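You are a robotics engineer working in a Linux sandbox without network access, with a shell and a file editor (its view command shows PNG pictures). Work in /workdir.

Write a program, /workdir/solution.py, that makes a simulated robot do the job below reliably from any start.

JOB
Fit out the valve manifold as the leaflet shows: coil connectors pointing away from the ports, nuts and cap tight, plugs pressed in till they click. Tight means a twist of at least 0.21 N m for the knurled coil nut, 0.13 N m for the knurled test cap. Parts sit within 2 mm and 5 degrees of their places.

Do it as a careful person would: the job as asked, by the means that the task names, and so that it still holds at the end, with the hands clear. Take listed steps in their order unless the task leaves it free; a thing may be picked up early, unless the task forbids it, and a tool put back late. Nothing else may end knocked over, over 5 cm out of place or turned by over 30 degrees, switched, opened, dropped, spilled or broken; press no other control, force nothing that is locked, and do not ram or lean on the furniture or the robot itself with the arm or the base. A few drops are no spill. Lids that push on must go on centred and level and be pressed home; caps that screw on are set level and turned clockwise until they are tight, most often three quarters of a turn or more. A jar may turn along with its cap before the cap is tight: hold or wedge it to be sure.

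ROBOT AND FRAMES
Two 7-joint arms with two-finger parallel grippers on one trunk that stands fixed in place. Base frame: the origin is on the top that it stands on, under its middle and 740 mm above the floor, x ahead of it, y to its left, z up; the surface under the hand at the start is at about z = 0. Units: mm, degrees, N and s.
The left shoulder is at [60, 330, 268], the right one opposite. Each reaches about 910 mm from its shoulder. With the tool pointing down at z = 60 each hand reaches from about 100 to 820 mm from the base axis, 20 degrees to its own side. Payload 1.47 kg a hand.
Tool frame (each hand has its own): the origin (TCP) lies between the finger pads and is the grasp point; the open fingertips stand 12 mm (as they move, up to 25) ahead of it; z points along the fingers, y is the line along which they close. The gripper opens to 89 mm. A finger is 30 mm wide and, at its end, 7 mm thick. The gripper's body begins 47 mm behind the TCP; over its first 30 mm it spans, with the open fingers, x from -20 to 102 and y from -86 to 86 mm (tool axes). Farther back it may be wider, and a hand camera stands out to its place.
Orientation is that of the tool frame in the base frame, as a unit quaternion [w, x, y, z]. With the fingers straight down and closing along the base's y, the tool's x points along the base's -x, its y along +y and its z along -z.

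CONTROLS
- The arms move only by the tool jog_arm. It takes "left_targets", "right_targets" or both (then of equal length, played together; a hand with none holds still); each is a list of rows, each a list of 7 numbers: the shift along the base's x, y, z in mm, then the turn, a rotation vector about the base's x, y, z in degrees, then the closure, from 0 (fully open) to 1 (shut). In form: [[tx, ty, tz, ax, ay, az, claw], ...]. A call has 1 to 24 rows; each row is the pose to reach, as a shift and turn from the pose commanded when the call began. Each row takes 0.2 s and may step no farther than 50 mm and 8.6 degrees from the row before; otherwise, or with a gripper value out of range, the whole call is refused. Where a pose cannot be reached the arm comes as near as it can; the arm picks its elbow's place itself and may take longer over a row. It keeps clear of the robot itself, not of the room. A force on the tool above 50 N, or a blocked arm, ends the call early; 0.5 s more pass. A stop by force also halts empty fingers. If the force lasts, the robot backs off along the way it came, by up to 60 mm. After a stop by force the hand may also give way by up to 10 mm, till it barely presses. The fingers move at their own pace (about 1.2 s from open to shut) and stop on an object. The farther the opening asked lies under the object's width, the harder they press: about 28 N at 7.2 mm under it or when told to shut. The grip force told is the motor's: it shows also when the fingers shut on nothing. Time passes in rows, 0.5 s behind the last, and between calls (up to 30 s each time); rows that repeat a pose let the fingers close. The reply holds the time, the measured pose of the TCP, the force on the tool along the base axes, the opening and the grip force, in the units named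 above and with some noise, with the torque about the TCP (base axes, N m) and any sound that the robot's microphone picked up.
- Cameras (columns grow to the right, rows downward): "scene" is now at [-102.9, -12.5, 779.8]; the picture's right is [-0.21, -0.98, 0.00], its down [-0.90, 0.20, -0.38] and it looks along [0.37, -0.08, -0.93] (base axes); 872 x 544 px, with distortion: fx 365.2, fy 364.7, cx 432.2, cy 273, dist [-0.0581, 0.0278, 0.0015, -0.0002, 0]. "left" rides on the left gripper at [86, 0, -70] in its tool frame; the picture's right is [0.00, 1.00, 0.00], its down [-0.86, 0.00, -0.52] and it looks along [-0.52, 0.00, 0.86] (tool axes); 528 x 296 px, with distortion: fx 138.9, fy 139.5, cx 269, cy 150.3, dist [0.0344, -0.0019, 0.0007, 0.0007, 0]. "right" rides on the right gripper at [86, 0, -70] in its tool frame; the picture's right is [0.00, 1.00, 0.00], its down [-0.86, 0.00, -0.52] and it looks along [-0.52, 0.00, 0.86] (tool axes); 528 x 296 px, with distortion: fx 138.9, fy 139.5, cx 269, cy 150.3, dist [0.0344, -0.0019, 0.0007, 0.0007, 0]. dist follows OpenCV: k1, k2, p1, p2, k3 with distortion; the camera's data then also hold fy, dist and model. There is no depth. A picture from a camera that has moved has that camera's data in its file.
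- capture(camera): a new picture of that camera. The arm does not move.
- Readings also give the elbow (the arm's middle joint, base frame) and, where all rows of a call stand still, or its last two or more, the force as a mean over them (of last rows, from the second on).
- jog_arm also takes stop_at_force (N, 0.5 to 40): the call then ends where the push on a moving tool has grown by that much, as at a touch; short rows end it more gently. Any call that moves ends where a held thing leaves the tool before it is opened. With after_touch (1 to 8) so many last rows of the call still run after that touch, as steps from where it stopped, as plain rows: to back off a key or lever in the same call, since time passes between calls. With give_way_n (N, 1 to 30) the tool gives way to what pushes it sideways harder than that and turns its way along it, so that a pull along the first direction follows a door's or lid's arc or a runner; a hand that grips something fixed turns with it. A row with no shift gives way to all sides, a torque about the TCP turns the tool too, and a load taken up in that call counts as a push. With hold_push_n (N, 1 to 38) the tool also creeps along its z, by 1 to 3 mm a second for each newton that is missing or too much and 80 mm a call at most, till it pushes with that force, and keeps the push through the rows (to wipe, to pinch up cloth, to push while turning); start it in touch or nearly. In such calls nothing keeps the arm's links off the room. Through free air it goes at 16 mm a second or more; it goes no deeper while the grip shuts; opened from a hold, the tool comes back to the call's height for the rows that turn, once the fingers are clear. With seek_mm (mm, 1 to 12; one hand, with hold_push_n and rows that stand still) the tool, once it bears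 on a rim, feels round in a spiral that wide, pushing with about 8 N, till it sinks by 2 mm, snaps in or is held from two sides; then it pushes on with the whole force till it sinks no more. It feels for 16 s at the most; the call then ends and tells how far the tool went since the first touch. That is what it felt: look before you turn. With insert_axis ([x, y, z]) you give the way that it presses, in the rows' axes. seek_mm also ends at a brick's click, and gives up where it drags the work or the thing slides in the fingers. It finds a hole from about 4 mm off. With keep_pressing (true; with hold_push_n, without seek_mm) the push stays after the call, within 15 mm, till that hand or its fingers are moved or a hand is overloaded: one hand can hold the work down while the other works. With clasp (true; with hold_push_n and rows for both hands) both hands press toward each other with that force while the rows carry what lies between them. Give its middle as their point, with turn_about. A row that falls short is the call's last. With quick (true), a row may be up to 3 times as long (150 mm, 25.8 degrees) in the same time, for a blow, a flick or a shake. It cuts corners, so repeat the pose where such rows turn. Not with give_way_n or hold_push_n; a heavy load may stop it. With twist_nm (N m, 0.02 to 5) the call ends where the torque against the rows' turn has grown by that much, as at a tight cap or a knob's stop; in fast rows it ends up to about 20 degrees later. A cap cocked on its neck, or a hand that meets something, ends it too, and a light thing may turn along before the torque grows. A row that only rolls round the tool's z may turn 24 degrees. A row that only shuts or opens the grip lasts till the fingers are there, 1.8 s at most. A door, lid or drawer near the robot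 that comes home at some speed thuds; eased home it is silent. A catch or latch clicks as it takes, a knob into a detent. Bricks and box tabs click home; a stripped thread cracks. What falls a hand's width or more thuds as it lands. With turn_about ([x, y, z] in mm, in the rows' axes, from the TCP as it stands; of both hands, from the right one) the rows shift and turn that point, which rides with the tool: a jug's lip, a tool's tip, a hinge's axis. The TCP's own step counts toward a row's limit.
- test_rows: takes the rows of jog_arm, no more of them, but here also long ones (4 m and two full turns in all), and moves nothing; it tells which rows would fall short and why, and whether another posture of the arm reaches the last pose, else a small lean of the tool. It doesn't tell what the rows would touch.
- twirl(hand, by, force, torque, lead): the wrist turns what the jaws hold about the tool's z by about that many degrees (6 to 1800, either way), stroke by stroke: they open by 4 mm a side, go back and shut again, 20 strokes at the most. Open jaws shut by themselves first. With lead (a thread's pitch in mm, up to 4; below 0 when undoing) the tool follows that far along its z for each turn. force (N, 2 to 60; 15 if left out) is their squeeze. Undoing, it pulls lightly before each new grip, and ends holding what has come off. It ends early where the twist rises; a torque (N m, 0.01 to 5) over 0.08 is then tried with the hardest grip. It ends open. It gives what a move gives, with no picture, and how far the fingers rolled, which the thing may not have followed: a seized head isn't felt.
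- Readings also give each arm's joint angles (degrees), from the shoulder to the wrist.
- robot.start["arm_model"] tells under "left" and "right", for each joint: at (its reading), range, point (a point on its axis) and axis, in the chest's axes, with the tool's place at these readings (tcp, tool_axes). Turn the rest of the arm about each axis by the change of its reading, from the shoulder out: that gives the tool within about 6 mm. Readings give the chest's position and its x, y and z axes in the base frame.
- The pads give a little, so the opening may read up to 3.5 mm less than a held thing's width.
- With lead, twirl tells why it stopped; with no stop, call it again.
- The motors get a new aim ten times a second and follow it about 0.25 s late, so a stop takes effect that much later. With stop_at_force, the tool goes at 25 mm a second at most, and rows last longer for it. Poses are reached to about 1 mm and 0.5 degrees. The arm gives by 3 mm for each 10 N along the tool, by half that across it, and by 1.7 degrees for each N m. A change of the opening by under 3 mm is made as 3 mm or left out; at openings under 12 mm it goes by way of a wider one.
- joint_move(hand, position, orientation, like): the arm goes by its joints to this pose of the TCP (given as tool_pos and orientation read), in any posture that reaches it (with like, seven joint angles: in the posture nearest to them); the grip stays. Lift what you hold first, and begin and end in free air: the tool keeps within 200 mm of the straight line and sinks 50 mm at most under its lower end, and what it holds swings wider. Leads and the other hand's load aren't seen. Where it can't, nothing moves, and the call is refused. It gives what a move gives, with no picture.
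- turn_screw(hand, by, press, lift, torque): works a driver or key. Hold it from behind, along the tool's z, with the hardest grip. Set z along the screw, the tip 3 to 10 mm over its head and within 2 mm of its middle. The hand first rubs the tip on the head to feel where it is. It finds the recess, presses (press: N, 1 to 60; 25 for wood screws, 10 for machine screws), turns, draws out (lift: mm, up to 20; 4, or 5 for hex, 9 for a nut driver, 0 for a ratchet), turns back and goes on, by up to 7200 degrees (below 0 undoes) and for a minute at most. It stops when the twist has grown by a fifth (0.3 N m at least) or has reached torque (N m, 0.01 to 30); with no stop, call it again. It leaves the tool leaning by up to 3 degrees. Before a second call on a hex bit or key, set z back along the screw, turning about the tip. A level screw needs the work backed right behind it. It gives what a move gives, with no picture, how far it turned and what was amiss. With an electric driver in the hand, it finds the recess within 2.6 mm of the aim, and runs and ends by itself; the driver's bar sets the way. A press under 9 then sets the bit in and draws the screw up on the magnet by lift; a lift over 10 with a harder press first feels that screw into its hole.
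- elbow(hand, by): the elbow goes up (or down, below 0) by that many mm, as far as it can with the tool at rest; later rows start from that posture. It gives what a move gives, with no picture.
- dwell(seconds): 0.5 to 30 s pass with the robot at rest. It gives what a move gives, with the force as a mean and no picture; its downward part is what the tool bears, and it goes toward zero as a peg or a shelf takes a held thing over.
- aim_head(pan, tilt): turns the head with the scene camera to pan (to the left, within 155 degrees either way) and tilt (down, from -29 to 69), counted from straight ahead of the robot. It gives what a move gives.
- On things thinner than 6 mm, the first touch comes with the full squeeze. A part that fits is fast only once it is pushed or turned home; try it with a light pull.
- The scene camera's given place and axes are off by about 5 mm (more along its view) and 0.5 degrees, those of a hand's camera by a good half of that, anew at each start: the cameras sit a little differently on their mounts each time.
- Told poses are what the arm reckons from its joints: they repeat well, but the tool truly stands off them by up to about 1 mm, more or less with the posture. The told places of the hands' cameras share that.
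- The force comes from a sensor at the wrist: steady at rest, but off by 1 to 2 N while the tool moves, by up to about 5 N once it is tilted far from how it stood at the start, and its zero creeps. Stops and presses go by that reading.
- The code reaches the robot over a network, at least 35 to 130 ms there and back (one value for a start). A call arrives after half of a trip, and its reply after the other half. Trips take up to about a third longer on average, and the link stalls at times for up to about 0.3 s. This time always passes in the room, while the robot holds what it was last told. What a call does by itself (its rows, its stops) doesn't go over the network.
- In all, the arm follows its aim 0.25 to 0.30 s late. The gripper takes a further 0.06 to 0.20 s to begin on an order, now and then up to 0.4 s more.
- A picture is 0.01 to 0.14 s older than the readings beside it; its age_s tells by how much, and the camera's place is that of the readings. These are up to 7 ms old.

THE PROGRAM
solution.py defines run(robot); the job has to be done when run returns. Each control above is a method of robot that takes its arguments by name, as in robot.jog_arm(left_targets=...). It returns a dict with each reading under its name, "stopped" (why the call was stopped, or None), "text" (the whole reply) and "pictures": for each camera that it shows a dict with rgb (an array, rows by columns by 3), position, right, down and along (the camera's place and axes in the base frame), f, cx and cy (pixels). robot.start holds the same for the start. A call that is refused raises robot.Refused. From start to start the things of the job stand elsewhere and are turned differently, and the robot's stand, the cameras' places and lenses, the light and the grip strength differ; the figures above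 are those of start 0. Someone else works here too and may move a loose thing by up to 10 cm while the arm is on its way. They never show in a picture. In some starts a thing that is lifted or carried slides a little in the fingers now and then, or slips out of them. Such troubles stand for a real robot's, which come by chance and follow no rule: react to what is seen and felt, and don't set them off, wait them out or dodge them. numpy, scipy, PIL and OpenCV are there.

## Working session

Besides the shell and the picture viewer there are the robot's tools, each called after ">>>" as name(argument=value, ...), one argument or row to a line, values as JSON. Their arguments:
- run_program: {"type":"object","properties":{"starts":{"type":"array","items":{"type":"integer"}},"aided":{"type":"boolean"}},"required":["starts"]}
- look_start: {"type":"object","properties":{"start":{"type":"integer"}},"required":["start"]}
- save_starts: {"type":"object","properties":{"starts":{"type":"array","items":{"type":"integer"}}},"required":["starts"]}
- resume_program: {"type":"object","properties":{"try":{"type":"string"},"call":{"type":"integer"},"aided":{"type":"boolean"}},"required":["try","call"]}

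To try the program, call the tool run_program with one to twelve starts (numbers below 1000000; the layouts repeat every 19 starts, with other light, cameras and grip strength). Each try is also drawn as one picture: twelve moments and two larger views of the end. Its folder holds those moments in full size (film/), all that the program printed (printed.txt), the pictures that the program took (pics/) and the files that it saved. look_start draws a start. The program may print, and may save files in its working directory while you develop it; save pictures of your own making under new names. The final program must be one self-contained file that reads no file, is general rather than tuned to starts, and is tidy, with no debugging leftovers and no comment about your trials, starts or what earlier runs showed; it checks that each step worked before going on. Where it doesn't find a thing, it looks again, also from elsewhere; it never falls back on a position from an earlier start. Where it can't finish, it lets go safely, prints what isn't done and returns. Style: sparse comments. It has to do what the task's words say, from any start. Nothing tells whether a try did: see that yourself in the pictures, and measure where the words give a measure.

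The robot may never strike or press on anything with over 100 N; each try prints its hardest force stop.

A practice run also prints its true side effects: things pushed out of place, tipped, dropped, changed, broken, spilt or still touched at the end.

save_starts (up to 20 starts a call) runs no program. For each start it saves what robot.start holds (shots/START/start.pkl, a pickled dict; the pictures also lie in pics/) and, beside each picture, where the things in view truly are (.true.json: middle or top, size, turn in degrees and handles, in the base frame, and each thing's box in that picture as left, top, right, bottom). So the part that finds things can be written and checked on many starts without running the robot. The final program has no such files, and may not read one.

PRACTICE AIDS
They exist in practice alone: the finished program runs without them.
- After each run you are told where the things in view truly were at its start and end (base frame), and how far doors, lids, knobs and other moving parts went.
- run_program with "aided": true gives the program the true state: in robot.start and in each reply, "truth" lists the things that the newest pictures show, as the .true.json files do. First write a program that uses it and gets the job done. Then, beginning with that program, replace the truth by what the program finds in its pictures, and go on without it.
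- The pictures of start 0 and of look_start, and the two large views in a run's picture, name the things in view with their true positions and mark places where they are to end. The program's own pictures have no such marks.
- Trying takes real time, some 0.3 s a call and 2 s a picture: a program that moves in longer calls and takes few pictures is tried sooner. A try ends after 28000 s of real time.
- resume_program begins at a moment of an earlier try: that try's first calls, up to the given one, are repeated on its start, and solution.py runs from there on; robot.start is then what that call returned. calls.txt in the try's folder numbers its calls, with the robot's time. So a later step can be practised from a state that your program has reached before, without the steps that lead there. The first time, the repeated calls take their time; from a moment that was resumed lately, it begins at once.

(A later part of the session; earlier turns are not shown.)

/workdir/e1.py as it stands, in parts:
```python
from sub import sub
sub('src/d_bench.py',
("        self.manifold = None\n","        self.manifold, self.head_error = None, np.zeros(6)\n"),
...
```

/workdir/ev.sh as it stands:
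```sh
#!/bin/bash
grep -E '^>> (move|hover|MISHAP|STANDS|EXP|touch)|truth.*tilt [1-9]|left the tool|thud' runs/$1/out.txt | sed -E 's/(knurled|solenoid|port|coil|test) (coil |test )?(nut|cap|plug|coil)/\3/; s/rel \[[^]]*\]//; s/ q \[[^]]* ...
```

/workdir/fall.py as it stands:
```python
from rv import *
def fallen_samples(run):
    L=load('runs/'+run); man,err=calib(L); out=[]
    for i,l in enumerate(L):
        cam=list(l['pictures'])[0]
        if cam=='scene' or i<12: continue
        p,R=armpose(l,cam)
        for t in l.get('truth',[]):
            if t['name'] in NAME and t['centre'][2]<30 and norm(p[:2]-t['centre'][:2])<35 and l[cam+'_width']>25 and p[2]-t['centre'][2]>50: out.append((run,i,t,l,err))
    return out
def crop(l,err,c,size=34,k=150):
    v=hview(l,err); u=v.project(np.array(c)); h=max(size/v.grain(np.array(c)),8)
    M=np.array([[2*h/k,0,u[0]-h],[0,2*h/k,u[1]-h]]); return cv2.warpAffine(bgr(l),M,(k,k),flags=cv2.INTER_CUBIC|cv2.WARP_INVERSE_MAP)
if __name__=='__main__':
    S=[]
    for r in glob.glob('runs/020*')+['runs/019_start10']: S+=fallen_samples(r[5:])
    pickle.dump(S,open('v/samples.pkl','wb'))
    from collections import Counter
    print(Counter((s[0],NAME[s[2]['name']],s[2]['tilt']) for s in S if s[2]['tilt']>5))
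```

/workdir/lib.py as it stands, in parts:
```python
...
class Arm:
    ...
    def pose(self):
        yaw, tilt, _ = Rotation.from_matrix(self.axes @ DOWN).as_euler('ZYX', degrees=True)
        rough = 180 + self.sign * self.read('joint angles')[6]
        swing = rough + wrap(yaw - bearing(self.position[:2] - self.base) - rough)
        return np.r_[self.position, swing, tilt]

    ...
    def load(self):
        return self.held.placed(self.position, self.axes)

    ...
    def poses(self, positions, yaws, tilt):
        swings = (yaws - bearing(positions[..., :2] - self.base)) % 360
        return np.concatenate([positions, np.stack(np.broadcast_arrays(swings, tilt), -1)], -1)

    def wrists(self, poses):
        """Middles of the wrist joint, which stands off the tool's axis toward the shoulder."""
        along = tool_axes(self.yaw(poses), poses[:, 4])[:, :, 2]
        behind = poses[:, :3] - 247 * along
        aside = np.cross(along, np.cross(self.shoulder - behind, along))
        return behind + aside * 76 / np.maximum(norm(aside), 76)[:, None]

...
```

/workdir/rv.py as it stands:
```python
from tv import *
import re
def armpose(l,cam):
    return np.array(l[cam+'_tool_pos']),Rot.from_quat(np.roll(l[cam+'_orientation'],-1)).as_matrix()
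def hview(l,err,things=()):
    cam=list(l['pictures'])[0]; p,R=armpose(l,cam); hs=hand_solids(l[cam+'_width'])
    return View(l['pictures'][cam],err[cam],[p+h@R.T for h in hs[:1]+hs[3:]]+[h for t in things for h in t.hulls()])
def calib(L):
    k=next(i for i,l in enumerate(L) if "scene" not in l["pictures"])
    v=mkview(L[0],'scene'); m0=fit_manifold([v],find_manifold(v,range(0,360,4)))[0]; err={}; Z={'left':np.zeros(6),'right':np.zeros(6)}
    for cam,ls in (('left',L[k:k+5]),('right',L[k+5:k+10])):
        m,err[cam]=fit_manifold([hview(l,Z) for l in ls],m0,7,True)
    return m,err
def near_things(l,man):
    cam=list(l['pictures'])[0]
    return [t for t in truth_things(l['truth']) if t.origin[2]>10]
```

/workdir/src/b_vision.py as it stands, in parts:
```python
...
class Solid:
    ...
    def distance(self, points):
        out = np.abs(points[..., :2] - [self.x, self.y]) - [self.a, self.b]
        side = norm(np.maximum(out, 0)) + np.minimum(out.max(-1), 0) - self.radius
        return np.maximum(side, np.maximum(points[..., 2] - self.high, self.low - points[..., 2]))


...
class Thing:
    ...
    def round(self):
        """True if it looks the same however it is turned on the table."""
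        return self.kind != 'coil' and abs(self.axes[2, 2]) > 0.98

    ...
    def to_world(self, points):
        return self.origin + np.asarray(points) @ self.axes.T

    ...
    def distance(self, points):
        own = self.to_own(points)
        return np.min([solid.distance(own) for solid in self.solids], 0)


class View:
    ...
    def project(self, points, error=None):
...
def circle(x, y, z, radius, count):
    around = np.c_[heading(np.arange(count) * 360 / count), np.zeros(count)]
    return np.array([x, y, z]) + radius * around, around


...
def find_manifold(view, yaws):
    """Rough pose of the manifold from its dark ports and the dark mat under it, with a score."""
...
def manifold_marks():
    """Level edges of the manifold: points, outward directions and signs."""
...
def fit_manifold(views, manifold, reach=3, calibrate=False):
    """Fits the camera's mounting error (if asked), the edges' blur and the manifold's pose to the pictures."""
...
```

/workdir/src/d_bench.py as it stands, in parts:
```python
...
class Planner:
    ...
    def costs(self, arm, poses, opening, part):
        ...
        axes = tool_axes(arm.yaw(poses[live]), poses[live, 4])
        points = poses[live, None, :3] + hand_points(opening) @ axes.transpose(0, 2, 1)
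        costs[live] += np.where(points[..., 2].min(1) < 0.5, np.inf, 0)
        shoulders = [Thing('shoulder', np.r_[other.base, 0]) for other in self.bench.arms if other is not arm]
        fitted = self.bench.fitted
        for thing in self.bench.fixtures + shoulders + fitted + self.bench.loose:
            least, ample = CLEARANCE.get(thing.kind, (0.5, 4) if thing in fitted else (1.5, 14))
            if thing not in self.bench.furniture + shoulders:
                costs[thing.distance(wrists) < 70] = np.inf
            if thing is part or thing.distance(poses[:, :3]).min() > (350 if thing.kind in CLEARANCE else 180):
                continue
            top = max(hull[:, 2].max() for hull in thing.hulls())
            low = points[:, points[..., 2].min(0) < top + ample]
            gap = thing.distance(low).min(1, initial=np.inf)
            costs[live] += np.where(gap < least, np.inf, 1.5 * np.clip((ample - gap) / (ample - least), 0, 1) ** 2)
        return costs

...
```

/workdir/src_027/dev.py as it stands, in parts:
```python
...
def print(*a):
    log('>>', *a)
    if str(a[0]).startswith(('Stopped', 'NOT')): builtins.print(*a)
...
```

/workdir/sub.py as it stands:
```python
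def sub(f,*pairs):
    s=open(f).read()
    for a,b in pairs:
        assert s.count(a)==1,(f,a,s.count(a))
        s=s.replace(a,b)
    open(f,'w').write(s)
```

```bash
cd /workdir && grep -E "^#29[2-5] " runs/027_start42/out.txt | cut -c1-170; grep -E "^>> (calib|move)" runs/027_start42/out.txt | sed -n '1,2p;8,12p' | cut -c1-150; python - <<'EOF'
from rv import *
L=load('runs/027_start42'); l=L[57]
print({k:v for k,v in l.items() if k.startswith('left') and 'force' not in k})
st=pickle.load(open('shots/4/start.pkl','rb')); m=st['arm_model']['left']
q=np.array(l['left_joint angles']); R=np.eye(3); t=np.zeros(3); pts=[]
for i in range(7):
    p=R@np.array(m['point'][i])+t; a=R@np.array(m['axis'][i]); pts.append(p+st['chest position'])
    Q=Rot.from_rotvec(a*(q[i]-m['at'][i]),degrees=True).as_matrix(); R=Q@R; t=Q@(t-p)+p
print(np.round(pts))
class F: start=st
a=Arm(F,'left'); a.state=l; print(a.pose,a.wrists(a.pose[None]))
print([(t['name'],t['centre']) for t in l['truth']])
EOF
```

```text
#292 capture left pic 56
#293 jog l t654 [261.4, -195.0, 71.7] yaw 89.6 tilt 59.9 F [0.0, 0.5, 0.4] Mz 0.01 w 43.9 q [12, 50, 46, 139, -20, -41, -37]    
#294 capture left pic 57
#295 jog l t656 [256.1, -200.2, 68.8] yaw 88.4 tilt 60.8 F [0.1, 0.3, 0.4] Mz -0.02 w 43.9 q [13, 52, 46, 138, -20, -41, -38] {'stop_at_force': 6}  stopped in row 2 (left
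>> calib 0.73 [265.3 148.8   0. ] -0.1 [-2.7 -1.4 -0.1  0.  -0.3 -0. ]
>> calib 0.72 [264.5 149.1   0. ] 0.3 [-0.3  1.1 -3.1 -0.1  0.1  0.1]
>> move nut grey left 0.28 [266.3 -55.6  27.8 236.    0. ] [291.1 149.  114.8 320.    0. ] 280.0 True 
>> move nut grey left 0.31 [141.9  72.3  27.8 166.    0. ] [291.1 149.  114.8 320.    0. ] 280.0 True 
>> move nut grey left 0.72 [141.8  71.7  27.8 278.    0. ] [291.1 149.  114.8 320.    0. ] 280.0 True 
>> move nut grey right 0.7 [381.5 -28.9  27.4 181.9  60. ] [ 316.4 -169.7   31.2  180.   -30. ] 0.0 False up=[-0.  0. -1.] yaw 0
>> move nut grey right 4.0 [ 301.8 -177.9   30.8  181.7  -25. ] [302.3 -57.4  31.  180.  -25. ] 0.0 False up=[-1.  0.  0.] yaw -146
{'left_tool_pos': [261.4, -195.0, 71.7], 'left_orientation': [-0.352, -0.612, 0.614, -0.354], 'left_moment': [0.03, 0.01, 0.01], 'left_width': 43.9, 'left_joint angles': [12.2, 50.5, 46.3, 139.4, -19.6, -40.6, -37.3], 'left_elbow': [294.9, 239.9, 426.9], "left joints allow a turn about the tool's z of": [220.0, -320.0]}
[[ 60. 330. 268.]
 [ 60. 330. 268.]
 [281. 282. 454.]
 [295. 240. 426.]
 [215.  49. 143.]
 [215.  49. 143.]
 [261. -65. 146.]]
[ 261.4  -195.     71.7   158.55   59.87] [[193.91  34.87 168.61]]
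[('solenoid coil', [301.0, 88.0, 65.0]), ('solenoid coil', [300.0, 150.0, 65.0]), ('solenoid coil', [300.0, 212.0, 65.0]), ('knurled coil nut', [291.0, 150.0, 95.0]), ('knurled coil nut', [291.0, 212.0, 95.0]), ('knurled coil nut', [262.0, -208.0, 8.0]), ('knurled test cap', [286.0, 414.0, 10.0]), ('port plug', [404.0, 49.0, 12.0]), ('port plug', [74.0, 102.0, 12.0]), ('port plug', [77.0, -36.0, 12.0]), ('port plug', [86.0, -115.0, 12.0]), ('valve manifold', [265.0, 150.0, 50.0]), ('insulating tape', [600.0, -400.0, 10.0])]
```

```bash
cd /workdir && python - <<'EOF'
from sub import sub
sub('src/d_bench.py',("""                costs[thing.distance(wrists) < 70] = np.inf
""","""                costs[thing.distance(wrists) < 70 + 45 * (thing.kind == 'manifold') * (abs(poses[:, 4]) > 40)] = np.inf
"""))
EOF
./build.sh dev x5.py; tail -1 x5.py
```

```text
1588 solution.py
SEED, CHANCE, MOST, INJECT, MATDROP = 1, 0.3, 3, True, False
```

>>> run_program(
  starts=[39,44,46,48,50,51,52,53,54,55],
  aided=true,
)

```text
start 39: the program ran to its end; ended at 1056 s after 455 calls; force stops 0; side effects: none; picture: runs/033_start39/film.png
truly, at the start (base frame, mm): solenoid coil middle [438.0, -120.0, 22.0], turned -18.0 degrees; solenoid coil middle [162.0, 196.0, 22.0], turned 135.0 degrees; solenoid coil middle [296.0, 233.0, 22.0], turned -72.0 degrees; knurled coil nut middle [263.0, -339.0, 8.0], turned -36.0 degrees; knurled coil nut middle [175.0, -317.0, 8.0], turned -175.0 degrees; knurled coil nut middle [387.0, -300.0, 8.0], turned -114.0 degrees; knurled test cap middle [359.0, 86.0, 10.0], turned -96.0 degrees; port plug middle [151.0, 46.0, 12.0], turned -124.0 degrees; port plug middle [134.0, -202.0, 12.0], turned -158.0 degrees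; port plug middle [178.0, -271.0, 12.0], turned -73.0 degrees; port plug middle [337.0, 132.0, 12.0], turned 149.0 degrees; leaflet middle [596.0, -68.0, 133.0], turned -93.0 degrees; valve manifold middle [265.0, -50.0, 50.0], turned -90.0 degrees
truly, at the end (base frame, mm): solenoid coil middle [300.0, -112.0, 65.0], turned -90.0 degrees; solenoid coil middle [300.0, -50.0, 65.0], turned -91.0 degrees; solenoid coil middle [301.0, 12.0, 65.0], turned -89.0 degrees; knurled coil nut middle [291.0, -50.0, 95.0], turned 119.0 degrees; knurled coil nut middle [291.0, -112.0, 95.0], turned -65.0 degrees; knurled coil nut middle [291.0, 12.0, 95.0], turned 17.0 degrees; knurled test cap middle [233.0, -50.0, 61.0], turned -116.0 degrees; port plug middle [233.0, 24.0, 38.0], turned -139.0 degrees; port plug middle [233.0, -11.0, 38.0], turned -86.0 degrees; port plug middle [233.0, -124.0, 38.0], turned -50.0 degrees; port plug middle [233.0, -89.0, 38.0], turned 145.0 degrees; insulating tape middle [600.0, -600.0, 10.0], turned -90.0 degrees; box of nitrile gloves middle [620.0, 480.0, 33.0], turned -84.0 degrees

start 44: the program ran to its end; ended at 1504 s after 680 calls; force stops 0; side effects: none; picture: runs/033_start44/film.png
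truly, at the start (base frame, mm): solenoid coil middle [251.0, 617.0, 22.0], turned -38.0 degrees; solenoid coil middle [9.0, 488.0, 22.0], turned 103.0 degrees; knurled coil nut middle [5.0, 125.0, 8.0], turned 125.0 degrees; knurled coil nut middle [95.0, 232.0, 8.0], turned -162.0 degrees; knurled coil nut middle [190.0, 9.0, 8.0], turned 93.0 degrees; knurled test cap middle [337.0, 446.0, 10.0], turned -6.0 degrees; port plug middle [344.0, 84.0, 12.0], turned 19.0 degrees; port plug middle [81.0, -50.0, 12.0], turned 40.0 degrees; port plug middle [262.0, -38.0, 12.0], turned 58.0 degrees; port plug middle [340.0, 388.0, 12.0], turned -48.0 degrees; leaflet middle [544.0, 323.0, 133.0], turned -87.0 degrees; valve manifold middle [215.0, 300.0, 50.0], turned -90.0 degrees; insulating tape middle [550.0, -250.0, 10.0], turned -90.0 degrees
truly, at the end (base frame, mm): solenoid coil middle [247.0, 238.0, 65.0], turned -92.0 degrees; solenoid coil middle [248.0, 300.0, 65.0], turned -92.0 degrees; solenoid coil middle [250.0, 362.0, 65.0], turned -92.0 degrees; knurled coil nut middle [239.0, 300.0, 95.0], turned -69.0 degrees; knurled coil nut middle [238.0, 238.0, 95.0], turned -45.0 degrees; knurled coil nut middle [240.0, 362.0, 95.0], turned -118.0 degrees; knurled test cap middle [379.0, 3.0, 10.0], turned 121.0 degrees; port plug middle [344.0, 84.0, 12.0], turned 19.0 degrees; port plug middle [81.0, -50.0, 12.0], turned 40.0 degrees; port plug middle [262.0, -38.0, 12.0], turned 58.0 degrees; port plug middle [340.0, 388.0, 12.0], turned -48.0 degrees; box of nitrile gloves middle [570.0, 830.0, 33.0], turned -84.0 degrees; leaflet middle [544.0, 323.0, 133.0], turned -87.0 degrees; valve manifold middle [213.0, 301.0, 50.0], turned -91.0 degrees
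Stopped: the manifold is not where it was. Not done: yellow cap, red plug, blue plug, yellow plug, yellow plug

start 46: the program ran to its end; ended at 1642 s after 720 calls; force stops 0; side effects: sm coil2 was dropped, not set down; sm coil1 was dropped, not set down; picture: runs/033_start46/film.png
truly, at the start (base frame, mm): solenoid coil middle [225.0, -311.0, 22.0], turned 49.0 degrees; solenoid coil middle [249.0, 299.0, 22.0], turned 134.0 degrees; solenoid coil middle [376.0, 76.0, 22.0], turned 15.0 degrees; knurled coil nut middle [309.0, -474.0, 8.0], turned 26.0 degrees; knurled coil nut middle [323.0, -269.0, 8.0], turned 129.0 degrees; knurled coil nut middle [429.0, -149.0, 8.0], turned -142.0 degrees; knurled test cap middle [434.0, -13.0, 10.0], turned -68.0 degrees; port plug middle [372.0, -74.0, 12.0], turned -15.0 degrees; port plug middle [476.0, -418.0, 12.0], turned 30.0 degrees; port plug middle [403.0, -214.0, 12.0], turned -137.0 degrees; port plug middle [423.0, -80.0, 12.0], turned -157.0 degrees; leaflet middle [583.0, -133.0, 133.0], turned -91.0 degrees; valve manifold middle [265.0, -100.0, 50.0], turned -90.0 degrees; insulating tape middle [600.0, -650.0, 10.0], turned -90.0 degrees
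truly, at the end (base frame, mm): solenoid coil middle [300.0, -162.0, 65.0], turned -90.0 degrees; solenoid coil middle [300.0, -100.0, 65.0], turned -90.0 degrees; solenoid coil middle [300.0, -38.0, 65.0], turned -90.0 degrees; knurled coil nut middle [291.0, -162.0, 95.0], turned 174.0 degrees; knurled coil nut middle [291.0, -38.0, 95.0], turned -122.0 degrees; knurled coil nut middle [291.0, -100.0, 95.0], turned -12.0 degrees; knurled test cap middle [233.0, -100.0, 61.0], turned -175.0 degrees; port plug middle [233.0, -26.0, 38.0], turned 2.0 degrees; port plug middle [233.0, -61.0, 38.0], turned 156.0 degrees; port plug middle [233.0, -174.0, 38.0], turned -171.0 degrees; port plug middle [233.0, -139.0, 38.0], turned 147.0 degrees; insulating tape middle [600.0, -650.0, 10.0], turned -90.0 degrees; box of nitrile gloves middle [620.0, 430.0, 33.0], turned -84.0 degrees

start 48: the program ran to its end; ended at 1048 s after 441 calls; force stops 0; side effects: none; picture: runs/033_start48/film.png
truly, at the start (base frame, mm): solenoid coil middle [429.0, 340.0, 22.0], turned -24.0 degrees; solenoid coil middle [26.0, 99.0, 22.0], turned 142.0 degrees; solenoid coil middle [405.0, 197.0, 22.0], turned -60.0 degrees; knurled coil nut middle [52.0, -192.0, 8.0], turned 22.0 degrees; knurled coil nut middle [385.0, -364.0, 8.0], turned -4.0 degrees; knurled coil nut middle [225.0, -369.0, 8.0], turned 165.0 degrees; knurled test cap middle [192.0, 274.0, 10.0], turned 167.0 degrees; port plug middle [401.0, -73.0, 12.0], turned -21.0 degrees; port plug middle [264.0, -216.0, 12.0], turned -116.0 degrees; port plug middle [316.0, -419.0, 12.0], turned -54.0 degrees; port plug middle [350.0, -277.0, 12.0], turned -126.0 degrees; leaflet middle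 [587.0, -58.0, 133.0], turned -94.0 degrees; valve manifold middle [265.0, -50.0, 50.0], turned -90.0 degrees
truly, at the end (base frame, mm): solenoid coil middle [300.0, -112.0, 65.0], turned -90.0 degrees; solenoid coil middle [301.0, -50.0, 65.0], turned -90.0 degrees; solenoid coil middle [300.0, 12.0, 65.0], turned -90.0 degrees; knurled coil nut middle [291.0, -112.0, 95.0], turned 57.0 degrees; knurled coil nut middle [291.0, 12.0, 95.0], turned 130.0 degrees; knurled coil nut middle [291.0, -50.0, 95.0], turned -57.0 degrees; knurled test cap middle [233.0, -50.0, 61.0], turned -158.0 degrees; port plug middle [233.0, 24.0, 38.0], turned -14.0 degrees; port plug middle [233.0, -11.0, 38.0], turned -109.0 degrees; port plug middle [233.0, -124.0, 38.0], turned 15.0 degrees; port plug middle [233.0, -89.0, 38.0], turned -115.0 degrees; insulating tape middle [600.0, -600.0, 10.0], turned -90.0 degrees; box of nitrile gloves middle [620.0, 480.0, 33.0], turned -84.0 degrees

start 50: the program ran to its end; ended at 1765 s after 742 calls; force stops 0; side effects: sm coil1 was dropped, not set down; sm coil3 was dropped, not set down; picture: runs/033_start50/film.png
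truly, at the start (base frame, mm): solenoid coil middle [385.0, 162.0, 22.0], turned -61.0 degrees; solenoid coil middle [382.0, 310.0, 22.0], turned -153.0 degrees; solenoid coil middle [291.0, -126.0, 22.0], turned -55.0 degrees; knurled coil nut middle [154.0, 141.0, 8.0], turned 138.0 degrees; knurled coil nut middle [438.0, -88.0, 8.0], turned 177.0 degrees; knurled coil nut middle [346.0, -288.0, 8.0], turned 7.0 degrees; knurled test cap middle [362.0, 386.0, 10.0], turned 22.0 degrees; port plug middle [115.0, 16.0, 12.0], turned 174.0 degrees; port plug middle [440.0, -139.0, 12.0], turned 36.0 degrees; port plug middle [43.0, -175.0, 12.0], turned -151.0 degrees; port plug middle [434.0, 42.0, 12.0], turned 118.0 degrees; leaflet middle [584.0, 50.0, 133.0], turned -90.0 degrees; valve manifold middle [265.0, 50.0, 50.0], turned -90.0 degrees
truly, at the end (base frame, mm): solenoid coil middle [301.0, 112.0, 65.0], turned -91.0 degrees; solenoid coil middle [301.0, 50.0, 65.0], turned -90.0 degrees; solenoid coil middle [301.0, -12.0, 65.0], turned -90.0 degrees; knurled coil nut middle [291.0, 50.0, 95.0], turned -137.0 degrees; knurled coil nut middle [291.0, -12.0, 95.0], turned 171.0 degrees; knurled coil nut middle [291.0, 112.0, 95.0], turned 157.0 degrees; knurled test cap middle [233.0, 50.0, 61.0], turned 16.0 degrees; port plug middle [233.0, 124.0, 38.0], turned 36.0 degrees; port plug middle [233.0, 89.0, 38.0], turned 19.0 degrees; port plug middle [233.0, 11.0, 38.0], turned -41.0 degrees; port plug middle [233.0, -24.0, 38.0], turned -142.0 degrees; box of nitrile gloves middle [620.0, 580.0, 33.0], turned -84.0 degrees; insulating tape middle [600.0, -500.0, 10.0], turned -90.0 degrees

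start 51: the program ran to its end; ended at 2136 s after 779 calls; force stops 0; side effects: none; picture: runs/033_start51/film.png
truly, at the start (base frame, mm): solenoid coil middle [407.0, 353.0, 22.0], turned -130.0 degrees; solenoid coil middle [77.0, 527.0, 22.0], turned -158.0 degrees; solenoid coil middle [120.0, 140.0, 22.0], turned -175.0 degrees; knurled coil nut middle [279.0, 59.0, 8.0], turned -136.0 degrees; knurled coil nut middle [382.0, -26.0, 8.0], turned -100.0 degrees; knurled coil nut middle [161.0, -24.0, 8.0], turned 23.0 degrees; knurled test cap middle [413.0, 290.0, 10.0], turned -122.0 degrees; port plug middle [416.0, 37.0, 12.0], turned -101.0 degrees; port plug middle [228.0, 4.0, 12.0], turned 78.0 degrees; port plug middle [37.0, 98.0, 12.0], turned 96.0 degrees; port plug middle [409.0, 115.0, 12.0], turned -117.0 degrees; leaflet middle [581.0, 226.0, 133.0], turned -92.0 degrees; valve manifold middle [265.0, 250.0, 50.0], turned -90.0 degrees; box of nitrile gloves middle [620.0, 780.0, 33.0], turned -84.0 degrees
truly, at the end (base frame, mm): solenoid coil middle [230.0, 79.0, 19.0], turned 117.0 degrees; solenoid coil middle [247.0, 21.0, 19.0], turned 23.0 degrees; solenoid coil middle [300.0, 312.0, 65.0], turned -89.0 degrees; knurled coil nut middle [279.0, 59.0, 8.0], turned -136.0 degrees; knurled coil nut middle [382.0, -26.0, 8.0], turned -100.0 degrees; knurled coil nut middle [159.0, -26.0, 8.0], turned 27.0 degrees; knurled test cap middle [413.0, 290.0, 10.0], turned -122.0 degrees; port plug middle [416.0, 37.0, 12.0], turned -101.0 degrees; port plug middle [30.0, 73.0, 11.0], turned 147.0 degrees; port plug middle [37.0, 98.0, 12.0], turned 96.0 degrees; port plug middle [409.0, 115.0, 12.0], turned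 -117.0 degrees; box of nitrile gloves middle [620.0, 780.0, 33.0], turned -84.0 degrees
Stopped: no coil was found that a hand can take. Not done: green coil, grey coil, grey nut, grey nut, grey nut, yellow cap, red plug, blue plug, yellow plug, yellow plug

start 52: the program ran to its end; ended at 1459 s after 639 calls; force stops 0; side effects: none; picture: runs/033_start52/film.png
truly, at the start (base frame, mm): solenoid coil middle [397.0, 162.0, 22.0], turned -22.0 degrees; solenoid coil middle [217.0, 223.0, 22.0], turned 115.0 degrees; solenoid coil middle [102.0, -13.0, 22.0], turned 175.0 degrees; knurled coil nut middle [129.0, -267.0, 8.0], turned 177.0 degrees; knurled coil nut middle [380.0, -14.0, 8.0], turned 10.0 degrees; knurled coil nut middle [83.0, -154.0, 8.0], turned 29.0 degrees; knurled test cap middle [331.0, 218.0, 10.0], turned 100.0 degrees; port plug middle [241.0, -200.0, 12.0], turned -8.0 degrees; port plug middle [365.0, -82.0, 12.0], turned 94.0 degrees; port plug middle [172.0, -158.0, 12.0], turned 29.0 degrees; port plug middle [218.0, -108.0, 12.0], turned 49.0 degrees; leaflet middle [588.0, 91.0, 133.0], turned -87.0 degrees; valve manifold middle [265.0, 50.0, 50.0], turned -90.0 degrees
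truly, at the end (base frame, mm): solenoid coil middle [301.0, -12.0, 65.0], turned -90.0 degrees; solenoid coil middle [301.0, 50.0, 65.0], turned -89.0 degrees; solenoid coil middle [301.0, 112.0, 65.0], turned -90.0 degrees; knurled coil nut middle [291.0, -12.0, 95.0], turned -100.0 degrees; knurled coil nut middle [291.0, 112.0, 95.0], turned 86.0 degrees; knurled coil nut middle [291.0, 50.0, 95.0], turned 81.0 degrees; knurled test cap middle [233.0, 50.0, 61.0], turned 103.0 degrees; port plug middle [233.0, 124.0, 38.0], turned 7.0 degrees; port plug middle [233.0, 89.0, 38.0], turned 94.0 degrees; port plug middle [233.0, -24.0, 38.0], turned 48.0 degrees; port plug middle [233.0, 11.0, 38.0], turned 57.0 degrees; box of nitrile gloves middle [620.0, 580.0, 33.0], turned -84.0 degrees; insulating tape middle [600.0, -500.0, 10.0], turned -90.0 degrees

start 53: the program ran to its end; ended at 1659 s after 761 calls; force stops 0; side effects: none; picture: runs/033_start53/film.png
truly, at the start (base frame, mm): solenoid coil middle [251.0, 314.0, 22.0], turned 69.0 degrees; solenoid coil middle [338.0, 531.0, 22.0], turned 173.0 degrees; solenoid coil middle [414.0, 175.0, 22.0], turned -88.0 degrees; knurled coil nut middle [84.0, -32.0, 8.0], turned 130.0 degrees; knurled coil nut middle [194.0, -239.0, 8.0], turned 41.0 degrees; knurled coil nut middle [107.0, -149.0, 8.0], turned -146.0 degrees; knurled test cap middle [324.0, 303.0, 10.0], turned -79.0 degrees; port plug middle [203.0, -108.0, 12.0], turned -109.0 degrees; port plug middle [409.0, 76.0, 12.0], turned -84.0 degrees; port plug middle [306.0, -18.0, 12.0], turned 140.0 degrees; port plug middle [118.0, 25.0, 12.0], turned 72.0 degrees; leaflet middle [600.0, 152.0, 133.0],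 turned -88.0 degrees; valve manifold middle [265.0, 150.0, 50.0], turned -90.0 degrees
truly, at the end (base frame, mm): solenoid coil middle [300.0, 88.0, 65.0], turned -91.0 degrees; solenoid coil middle [301.0, 150.0, 65.0], turned -90.0 degrees; solenoid coil middle [300.0, 212.0, 65.0], turned -90.0 degrees; knurled coil nut middle [291.0, 88.0, 95.0], turned -141.0 degrees; knurled coil nut middle [291.0, 150.0, 95.0], turned 142.0 degrees; knurled coil nut middle [291.0, 212.0, 95.0], turned -66.0 degrees; knurled test cap middle [233.0, 150.0, 61.0], turned -71.0 degrees; port plug middle [233.0, 224.0, 38.0], turned -68.0 degrees; port plug middle [233.0, 189.0, 38.0], turned -46.0 degrees; port plug middle [235.0, 112.0, 43.0], turned 174.0 degrees; port plug middle [380.0, -30.0, 12.0], turned -39.0 degrees; box of nitrile gloves middle [620.0, 680.0, 33.0], turned -84.0 degrees; insulating tape middle [600.0, -400.0, 10.0], turned -90.0 degrees
Stopped: the hand did not get to its place. Not done: yellow plug, yellow plug

start 54: the program ran to its end; ended at 1196 s after 514 calls; force stops 0; side effects: none; picture: runs/033_start54/film.png
truly, at the start (base frame, mm): solenoid coil middle [241.0, 382.0, 22.0], turned 33.0 degrees; solenoid coil middle [510.0, 328.0, 22.0], turned -97.0 degrees; solenoid coil middle [182.0, 496.0, 22.0], turned -130.0 degrees; knurled coil nut middle [401.0, 56.0, 8.0], turned 6.0 degrees; knurled coil nut middle [144.0, -116.0, 8.0], turned -158.0 degrees; knurled coil nut middle [394.0, 9.0, 8.0], turned -94.0 degrees; knurled test cap middle [397.0, 426.0, 10.0], turned -30.0 degrees; port plug middle [144.0, 178.0, 12.0], turned 29.0 degrees; port plug middle [292.0, -111.0, 12.0], turned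 155.0 degrees; port plug middle [380.0, 129.0, 12.0], turned 129.0 degrees; port plug middle [371.0, 298.0, 12.0], turned -81.0 degrees; leaflet middle [553.0, 45.0, 133.0], turned -89.0 degrees; valve manifold middle [265.0, 150.0, 50.0], turned -90.0 degrees
truly, at the end (base frame, mm): solenoid coil middle [300.0, 88.0, 65.0], turned -90.0 degrees; solenoid coil middle [300.0, 150.0, 65.0], turned -90.0 degrees; solenoid coil middle [301.0, 212.0, 65.0], turned -90.0 degrees; knurled coil nut middle [291.0, 88.0, 95.0], turned -2.0 degrees; knurled coil nut middle [291.0, 212.0, 95.0], turned -59.0 degrees; knurled coil nut middle [291.0, 150.0, 95.0], turned 45.0 degrees; knurled test cap middle [233.0, 150.0, 61.0], turned -43.0 degrees; port plug middle [233.0, 224.0, 38.0], turned -129.0 degrees; port plug middle [233.0, 189.0, 38.0], turned 177.0 degrees; port plug middle [233.0, 76.0, 38.0], turned 98.0 degrees; port plug middle [233.0, 111.0, 38.0], turned -121.0 degrees; box of nitrile gloves middle [620.0, 680.0, 33.0], turned -84.0 degrees; insulating tape middle [600.0, -400.0, 10.0], turned -90.0 degrees

start 55: the program ran to its end; ended at 1661 s after 689 calls; force stops 0; side effects: none; picture: runs/033_start55/film.png
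truly, at the start (base frame, mm): solenoid coil middle [302.0, 127.0, 22.0], turned -10.0 degrees; solenoid coil middle [100.0, 205.0, 22.0], turned -103.0 degrees; solenoid coil middle [367.0, 217.0, 22.0], turned -26.0 degrees; knurled coil nut middle [125.0, -1.0, 8.0], turned 2.0 degrees; knurled coil nut middle [201.0, -223.0, 8.0], turned -11.0 degrees; knurled coil nut middle [383.0, -223.0, 8.0], turned -5.0 degrees; knurled test cap middle [371.0, -29.0, 10.0], turned -13.0 degrees; port plug middle [260.0, -326.0, 12.0], turned 13.0 degrees; port plug middle [417.0, -160.0, 12.0], turned 87.0 degrees; port plug middle [392.0, -92.0, 12.0], turned 125.0 degrees; port plug middle [330.0, -364.0, 12.0], turned -151.0 degrees; leaflet middle [567.0, -58.0, 133.0], turned -90.0 degrees; valve manifold middle [265.0, -50.0, 50.0], turned -90.0 degrees
truly, at the end (base frame, mm): solenoid coil middle [301.0, 12.0, 65.0], turned -90.0 degrees; solenoid coil middle [300.0, -49.0, 65.0], turned -90.0 degrees; solenoid coil middle [300.0, -112.0, 65.0], turned -90.0 degrees; knurled coil nut middle [291.0, -112.0, 95.0], turned 59.0 degrees; knurled coil nut middle [291.0, -50.0, 95.0], turned 77.0 degrees; knurled coil nut middle [291.0, 12.0, 95.0], turned 91.0 degrees; knurled test cap middle [233.0, -50.0, 61.0], turned 50.0 degrees; port plug middle [233.0, 24.0, 38.0], turned 54.0 degrees; port plug middle [233.0, -11.0, 38.0], turned -111.0 degrees; port plug middle [233.0, -89.0, 38.0], turned -166.0 degrees; port plug middle [233.0, -124.0, 38.0], turned -94.0 degrees; insulating tape middle [600.0, -600.0, 10.0], turned -90.0 degrees; box of nitrile gloves middle [620.0, 480.0, 33.0], turned -84.0 degrees
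```

```bash
cd /workdir; grep -E "^>> (track|MISHAP|calib|EXP|move)|thud" runs/033_start44/out.txt | sed -E 's/ q \[[^]]*\]//' | cut -c1-130 | tail -n +20 | head -50; echo; ./ev.sh 033_start53 130 | tail -32
```

```text
>> move nut grey left 1.71 [ 98.3 224.5  31.8 180.  -25. ] [223.6  53.9  31.8 180.  -25. ] 0.0 False 
>> move nut grey left 0.28 [220.6  62.7  27.8 236.    0. ] [241.1 239.3 114.8 320.    0. ] 280.0 True 
>> track 0.47 [213.8 303.3   0. ] -1.3
>> move cap yellow left 3.64 [340.7 451.2  30.5 207.7 -12. ] [185.1 305.   81.8 207.3 -12. ] 54.55301281757579 True 
>> MISHAP the manifold is not where it was
>> move cap yellow left 5.6 [386.6   6.4  32.  235.3 -25. ] [172.3 271.1  83.3 247.  -25. ] 53.71706467141979 True 
>> MISHAP the manifold is not where it was
>> move cap yellow left 5.6 [387.4   3.8  32.  235.3 -25. ] [172.3 271.   83.3 247.  -25. ] 53.71715763494271 True 
>> MISHAP the manifold is not where it was
>> move cap yellow left 5.6 [389.3   1.4  32.  235.3 -25. ] [172.3 270.9  83.3 247.  -25. ] 53.718394033637 True 
>> EXP slip row 3
#380 jog l t870 [374.9, 61.9, 175.0] yaw -162.7 tilt -24.8 F [-0.1, 0.1, 0.0] Mz 0.01 w 30.8  thud  
>> MISHAP the part slipped out of the fingers
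>> move cap yellow right 0.86 [385.5  30.6  27.5 222.5  60. ] [267.5  74.7  31.2 180.  -30. ] 0.0 False up=[-1.  0.  0.] yaw -90
>> MISHAP the part lies otherwise than it seemed
>> move cap yellow right 0.77 [385.   34.6  27.5 221.7  60. ] [268.2  76.   31.2 180.  -30. ] 0.0 False up=[-0.  0. -1.] yaw 0
>> move cap yellow left 0.93 [279.5 -34.3  27.5  70.8  60. ] [268.  -44.4  31.2 180.  -30. ] 0.0 False up=[-1.  0.  0.] yaw 12
>> MISHAP the part lies otherwise than it seemed
>> move cap yellow left 1.1 [253.7  55.   31.4 116.8 -30. ] [ 214.5 -220.3   27.5  180.    60. ] 0.0 False up=[-1.  0.  0.] yaw -1
>> move cap yellow left 5.6 [ 228.7 -242.4   32.   235.4  -25. ] [172.3 270.9  83.3 247.  -25. ] 53.718394033637 True 
>> EXP slip row 3
#459 jog l t1059 [289.6, -241.6, 174.6] yaw 167.3 tilt -25.0 F [0.0, 0.1, 0.2] Mz -0.01 w 30.0  thud  
>> MISHAP the part slipped out of the fingers
>> move cap yellow left 5.63 [ 204.2 -278.1   32.   263.3  -25. ] [172.3 270.9  83.3 247.  -25. ] 53.718394033637 True 
>> MISHAP the manifold is not where it was
>> move cap yellow left 0.68 [382.3   1.7  28.  236.    0. ] [255.9 279.4  79.3 250.    0. ] 112.0 True 
>> MISHAP the manifold is not where it was
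>> move cap yellow left 0.79 [379.3   3.3  28.  222.    0. ] [258.7 301.7  79.3 222.    0. ] 98.0 True 
>> MISHAP the manifold is not where it was
>> move cap yellow left 3.18 [381.    0.1  30.5 180.  -12. ] [211.  329.7  81.8 180.  -12. ] 54.90957436948179 True 
>> MISHAP the manifold is not where it was
>> move cap yellow left 3.13 [382.3  -1.9  30.5 166.1 -12. ] [215.9 328.2  81.8 166.3 -12. ] 55.10373147549845 True 
>> MISHAP the manifold is not where it was
>> move cap yellow left 0.79 [380.7   2.5  28.  222.    0. ] [258.5 302.3  79.3 222.    0. ] 98.0 True 
>> MISHAP the manifold is not where it was
>> move cap yellow left 3.63 [383.1   1.3  30.5 207.8 -12. ] [185.1 304.1  81.8 207.3 -12. ] 54.555621000875334 True 
>> MISHAP the manifold is not where it was
>> move cap yellow left 5.59 [387.7   5.7  32.  235.3 -25. ] [172.5 270.8  83.3 247.  -25. ] 53.72238451912091 True 
>> MISHAP the manifold is not where it was
>> move cap yellow left 5.6 [388.9   1.1  32.  235.3 -25. ] [172.2 270.9  83.3 247.  -25. ] 53.717443908131145 True 
>> MISHAP the manifold is not where it was
>> move cap yellow left 5.6 [388.9   1.3  32.  235.3 -25. ] [172.2 270.9  83.3 247.  -25. ] 53.71725261385967 True 
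>> MISHAP the manifold is not where it was
>> move cap yellow left 3.62 [384.5  -0.2  30.5 207.8 -12. ] [185.3 304.   81.8 207.3 -12. ] 54.55747161674449 True 
>> MISHAP the manifold is not where it was

 truth plug [235, 112, 43] yaw 177 tilt 68 [26, 60]
MISHAP the hand did not get to its place
move plug yellow left 0.4 [379.9 -30.4 37.5 236 0 ] [232.5 111.5 63.5 236 0 ] 0 True 
hover plug yellow 0.73 [380.7 -30.2 11.5] up=[0 0 1.] yaw 0 [0.8 0.2 0 ]
 truth plug [235, 112, 43] yaw 174 tilt 67 [26, 60]
MISHAP the hand did not get to its place
move plug yellow left 0.4 [379.1 -29.9 37.5 236 0 ] [232.5 111.3 63.5 236 0 ] 0 True 
hover plug yellow 0.71 [379.5 -29.5 11.5] up=[0 0 1.] yaw 0 [0.4 0.4 0 ]
 truth plug [235, 112, 43] yaw 176 tilt 67 [26, 60]
MISHAP the hand did not get to its place
move plug yellow left 0.4 [379.9 -28.8 37.5 236 0 ] [232.6 111.4 63.5 236 0 ] 0 True 
hover plug yellow 0.72 [380.4 -28.6 11.5] up=[0 0 1.] yaw 0 [0.5 0.3 0 ]
 truth plug [235, 112, 43] yaw 179 tilt 67 [26, 59]
MISHAP the hand did not get to its place
move plug yellow left 0.4 [379.6 -28.8 37.5 236 0 ] [232.4 111.5 63.5 236 0 ] 0 True 
hover plug yellow 0.70 [379.6 -28.6 11.5] up=[0 0 1.] yaw 0 [-0 0.3 0 ]
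 truth plug [235, 112, 43] yaw 177 tilt 67 [26, 60]
MISHAP the hand did not get to its place
move plug yellow left 0.4 [379.8 -28.8 37.5 236 0 ] [232.5 111.8 63.5 236 0 ] 0 True 
hover plug yellow 0.72 [380.3 -28.8 11.5] up=[0 0 1.] yaw 0 [0.5 0.1 0 ]
 truth plug [235, 112, 43] yaw -177 tilt 68 [27, 59]
MISHAP the hand did not get to its place
move plug yellow left 0.4 [380.7 -28.5 37.5 236 0 ] [232.4 111.6 63.5 236 0 ] 0 True 
hover plug yellow 0.71 [381 -27.8 11.5] up=[0 0 1.] yaw 0 [0.3 0.7 0 ]
 truth plug [235, 112, 43] yaw -173 tilt 67 [27, 59]
 truth plug [233, 112, 124] yaw 69 tilt 1 [112, 135]
MISHAP the hand did not get to its place
move plug yellow left 0.4 [378.1 -29.2 37.5 236 0 ] [232.6 111.6 63.5 236 0 ] 0 True 
hover plug yellow 0.71 [379.1 -28.7 11.5] up=[0 0 1.] yaw 0 [1 0.5 0 ]
 truth plug [235, 112, 43] yaw 177 tilt 68 [26, 59]
 truth plug [233, 112, 124] yaw 13 tilt 1 [112, 136]
MISHAP the hand did not get to its place
```

```bash
cd /workdir && ./ev.sh 033_start51 130 | head -60
```

```text
move coil grey left 0.02 [399.4 359.7 46.1 134.7 0 ] [290.9 313.4 89.1 184.4 0 ] 0 True 
hover coil grey 0.80 [399.2 359.8 22 ] up=[0 0 1.] yaw -40 [-0.1 0.1 0 ]
EXP slip row 2
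MISHAP the part slipped out of the fingers
move coil grey left 0.87 [118.8 146.4 48.7 167.8 -12 ] [294.1 313.4 91.7 184.4 -12 ] 0 True 
hover coil grey 0.76 [118.2 149.6 22 ] up=[0 0 1.] yaw -85 [-0.3 -0.1 0 ]
EXP slip row 4
#62 jog l t122 [219.7, 146.3, 175.1] yaw 118.8 tilt -12 F [-0.4, -0.2, 0] Mz -0.01 w 46.8 thud 
MISHAP the part slipped out of the fingers
 truth coil [114, 247, 19] yaw -7 tilt 90 [0, 38]
move coil grey left 2.3 [119.8 234.7 53.3 139.7 -35 ] [306.2 -70.1 53.3 180 -35 ] 0 False up=[1 0 0.] yaw -98
 truth coil [114, 247, 19] yaw -7 tilt 90 [0, 38]
MISHAP the part lies otherwise than it seemed
 truth coil [114, 247, 19] yaw -7 tilt 90 [0, 38]
 truth coil [438, 434, 19] yaw -26 tilt 90 [0, 38]
move coil grey left 4.23 [422.4 439.2 32.9 325.5 -25 ] [305.6 -63.3 32.9 207.6 -25 ] 0 False up=[0 -1 0.] yaw -18
 truth coil [438, 434, 19] yaw -26 tilt 90 [0, 38]
hover coil grey 0.84 [428.2 437.4 19 ] up=[0 -1 0.] yaw -16 [-0.4 0.1 0 ]
 truth coil [291, -55, 19] yaw 149 tilt 90 [0, 38]
move coil grey left 0.5 [288.5 -51.7 28.5 207.2 52 ] [223.4 -98.9 31.1 180 -38 ] 0 False up=[0 -1 0.] yaw -212
 truth coil [291, -55, 19] yaw 149 tilt 90 [0, 38]
hover coil grey 0.84 [298.2 -58.2 19 ] up=[0 -1 0.] yaw -212 [-0.6 -0.1 0 ]
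EXP slip row 9
#121 jog l t255 [319.6, -68, 175.3] yaw 141.4 tilt 8.7 F [-0.3, -0.3, -0.3] Mz 0 w 52.8 thud 
MISHAP the part slipped out of the fingers
 truth coil [114, 247, 19] yaw -7 tilt 90 [0, 38]
move coil grey left 2.72 [140.9 244.1 42.1 219.1 -20 ] [310 -76.2 42.1 180 -20 ] 0 False up=[0 1 0.] yaw -188
 truth coil [114, 247, 19] yaw -7 tilt 90 [0, 38]
hover coil grey 0.80 [122 246.3 19 ] up=[0 1 0.] yaw -187 [0 -0.4 0 ]
 truth coil [296, -54, 19] yaw -58 tilt 90 [0, 38]
move coil grey right 0.02 [296.3 -53.7 32.3 254.3 -30 ] [296.9 -73 27.5 209 60 ] 0 False up=[0 1 0.] yaw -236
 truth coil [296, -54, 19] yaw -58 tilt 90 [0, 38]
hover coil grey 0.86 [300.7 -60.4 19 ] up=[0 1 0.] yaw -238 [0.2 -0.2 0 ]
 truth coil [298, -60, 29] yaw 76 tilt 90 [0, 57]
move coil grey left 0.02 [304.9 -60.3 32.9 224.5 -30 ] [380.3 -286.1 30 151.5 60 ] 0 False up=[1 0 0.] yaw -193
 truth coil [298, -60, 29] yaw 76 tilt 90 [0, 57]
hover coil grey 0.76 [297.2 -58.8 19 ] up=[1 0 0.] yaw -193 [0.1 -0.4 0 ]
#179 jog l t405 [379.3, -285.5, 174.8] yaw 88.6 tilt 29.4 F [1.8, -0.7, -0.9] Mz -0.13 w 0 thud stopped in row 6 (left hand): the 
MISHAP the part slipped out of the fingers
 truth coil [412, -354, 19] yaw 115 tilt 90 [0, 38]
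move coil grey right 0.01 [414.1 -353.3 31.1 120.8 -38 ] [369.4 -156 29.2 180 52 ] 0 False up=[0 1 0.] yaw -63
 truth coil [412, -354, 19] yaw 115 tilt 90 [0, 38]
hover coil grey 0.81 [409.1 -345.8 19 ] up=[0 1 0.] yaw -64 [-0.7 -1 0 ]
 truth coil [380, -150, 29] yaw 30 tilt 90 [0, 57]
move coil grey right 0.03 [385.6 -157.4 31.6 91.9 -38 ] [288.1 -64.4 31.9 151 52 ] 0 False up=[1 0 0.] yaw -240
 truth coil [380, -150, 29] yaw 30 tilt 90 [0, 57]
hover coil grey 0.75 [380 -149.1 19 ] up=[1 0 0.] yaw -240 [-0.7 -0.3 0 ]
move coil grey left 0.09 [299.4 -59.6 46.1 78.8 0 ] [290.9 313.4 89.1 184.4 0 ] 0 True 
hover coil grey 0.75 [299.6 -59.5 22 ] up=[0 0 1.] yaw -159 [0.2 0.1 0 ]
 truth coil [299, 314, 133] yaw -90 tilt 1 [111, 155]
touch [1 -0.5 -0.1]
move coil green left 1.25 [71.2 539.6 48.7 206 -12 ] [256.8 -30 48.7 61.3 -12 ] 0 False 
hover coil green 0.82 [72.4 536.5 22 ] up=[0 0 1.] yaw -68 [-0.1 -0.1 0 ]
move coil green left 0.02 [261 -29.5 46.1 240.2 0 ] [290.8 250.7 89.1 199.2 0 ] 0 True 
hover coil green 0.77 [261.4 -29.7 22 ] up=[0 0 1.] yaw 0 [0.4 -0.1 0 ]
#282 jog l t658 [297.8, -29.5, 174.8] yaw -176 tilt 0.2 F [0.2, 0.1, 0] Mz -0.01 w 2.9 stopped in row 5 (left hand): the held thin
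MISHAP the part slipped out of the fingers
 truth coil [247, 21, 19] yaw 23 tilt 90 [0, 38]
MISHAP no coil was found that a hand can take
 truth coil [247, 21, 19] yaw 23 tilt 90 [0, 38]
```

```bash
cd /workdir && grep -E "^>> (track|calib)" runs/033_start44/out.txt | cut -c1-100; grep -E -B1 "MISHAP the manifold|^>> track" runs/033_start44/out.txt | grep capture | awk '{printf "%s:%s ",$3,$5}'; echo; for r in runs/033_*; do echo $r $(grep -E "^>> (calib|track)" $r/out.txt | awk '{print $3}'); done; ./ev.sh 033_start53 130 | grep -B6 -A6 -m1 "tilt 6[0-9]"
```

```text
>> calib 0.60 [216.1 302.2   0. ] -0.3 [-0.  -1.1  0.4 -0.2  0.   0. ]
>> calib 0.70 [215.7 301.2   0. ] -0.0 [-0.3 -1.6 -2.4 -0.  -0.2 -0.1]
>> track 0.49 [217.5 301.8   0. ] -0.3
>> track 0.58 [217.9 302.8   0. ] -0.4
>> track 0.62 [218.2 301.8   0. ] -0.4
>> track 0.57 [214.8 302.1   0. ] -0.3
>> track 0.59 [215.5 301.5   0. ] -0.4
>> track 0.47 [213.8 303.3   0. ] -1.3
scene:58 scene:63 scene:68 scene:95 scene:101 scene:107 scene:113 scene:119 scene:125 scene:131 scene:137 scene:143 scene:149 scene:155 
runs/033_start39 0.74 0.67 0.62 0.86 0.72 0.78 0.85 0.82 0.86 0.85 0.85 0.79 0.78
runs/033_start44 0.60 0.70 0.49 0.58 0.62 0.57 0.59 0.47
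runs/033_start46 0.74 0.69 0.57 0.68 0.77 0.82 0.78 0.85 0.78 0.84 0.82 0.81 0.78
runs/033_start48 0.76 0.67 0.62 0.84 0.77 0.80 0.84 0.81 0.81 0.83 0.83 0.80 0.80
runs/033_start50 0.76 0.75 0.77 0.76 0.92 0.82 0.85 0.78 0.87 0.83 0.83 0.86 0.79
runs/033_start51 0.71 0.73 0.65
runs/033_start52 0.63 0.67 0.65 0.76 0.90 0.77 0.90 0.88 0.75 0.77 0.79 0.81 0.78
runs/033_start53 0.74 0.75 0.64 0.86 0.93 0.85 0.96 0.89 0.85 0.82 0.83 0.81 0.66 0.65 0.65 0.63 0.60 0.63 0.62 0.62 0.59 0.63
runs/033_start54 0.76 0.71 0.67 0.81 0.94 0.82 0.92 0.86 0.86 0.91 0.89 0.87 0.81
runs/033_start55 0.77 0.73 0.66 0.61 0.89 0.79 0.80 0.81 0.84 0.89 0.84 0.84 0.81 0.75
#429 jog l t1009 [335.2, 76.4, 175.4] yaw -166.6 tilt -0 F [1.1, -0.1, 0.2] Mz 0.01 w 23.7 thud 
MISHAP the part slipped out of the fingers
 truth plug [373, -62, 12] yaw 1 tilt 180 [0, 23]
move plug yellow right 0.41 [371.7 -61 37.5 124 0 ] [232.4 111.1 63.5 110 0 ] 0 True 
 truth plug [373, -62, 12] yaw 1 tilt 180 [0, 23]
hover plug yellow 0.73 [372 -61.5 11.5] up=[0 0 1.] yaw 0 [0.3 -0.5 0 ]
 truth plug [235, 112, 43] yaw -157 tilt 65 [27, 59]
 truth plug [233, 111, 120] yaw 15 tilt 180 [109, 132]
MISHAP the hand did not get to its place
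 truth plug [381, -30, 12] yaw 59 tilt 180 [0, 23]
move plug yellow right 0.41 [379.5 -29.3 37.5 124 0 ] [233 111.4 63.5 110 0 ] 0 True 
 truth plug [381, -30, 12] yaw 59 tilt 180 [0, 23]
hover plug yellow 0.72 [380.2 -30 11.5] up=[0 0 1.] yaw 0 [0.8 -0.8 0 ]
```

```bash
cd /workdir && cat > t57.py <<'EOF'
from fall import *
r=sys.argv[1]; L=load('runs/'+r); cam=sys.argv[2]; k=2 if cam=='left' else 7
fur=[Thing('mast',np.zeros(3)),Thing('column',np.array([60.,330,0])),Thing('column',np.array([60.,-330,0]))]
Z={'left':np.zeros(6),'right':np.zeros(6)}; V=[hview(l,Z,fur) for l in L[k:k+5]]
rough=max((find_manifold(v,[0]) for v in V),key=lambda t:t.score); print(rough.origin,rough.score)
m,e=fit_manifold(V,rough,7,True); print(m.origin,m.yaw,m.score,e)
m2,e2=fit_manifold(V,m,7,True); print(m2.origin,m2.yaw,m2.score,e2)
Z[cam]=e; ims=[]; P=manifold_marks()[0]
for i in list(range(k,k+5))+list(map(int,sys.argv[3:])):
    v=hview(L[i],Z,fur); mm=m
    if i>11: mm=max((fit_manifold([v],m,reach)[0] for reach in (3,7)),key=lambda t:t.score); print(i,mm.origin,mm.yaw,mm.score)
    u=v.project(mm.to_world(P)); c=v.project(mm.to_world([0,0,30])); K=2.2
    M=np.array([[1/K,0,c[0]-200/K],[0,1/K,c[1]-200/K]]); im=cv2.warpAffine(bgr(L[i]),M,(400,400),flags=cv2.INTER_CUBIC|cv2.WARP_INVERSE_MAP)
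    for q in (u-c)*K+200: cv2.circle(im,tuple(q.round().astype(int).tolist()),0,(0,0,255),-1)
    ims.append(im)
ims+=[0*ims[0]]*(-len(ims)%3)
cv2.imwrite('v/a.png',np.vstack([np.hstack(ims[i:i+3]) for i in range(0,len(ims),3)]))
EOF
grep -E -B2 "MISHAP the manifold|^>> track" runs/033_start44/out.txt | grep "capture left" | awk '{printf "%s ",$5}'; grep -B8 -m1 "MISHAP the manifold" runs/033_start44/out.txt | grep capture;  python t57.py 033_start44 left 17 57
```

```text
24 29 33 #325 capture left pic 57
#329 capture scene pic 58
[220. 305.   0.] 1.326110601425171
[216.57 302.44   0.  ] -0.3052605113552403 0.48777777777777775 [ 1.86  2.5  -1.78  0.03 -0.36 -0.27]
[216.55 302.44   0.  ] -0.3064070081816286 0.4911111111111111 [ 1.86  2.5  -1.79  0.03 -0.36 -0.27]
17 [214.21 301.55   0.  ] -0.14908168591449458 0.6847290640394089
57 [213.56 301.72   0.  ] -1.2098624554945847 0.4520547945205479
```

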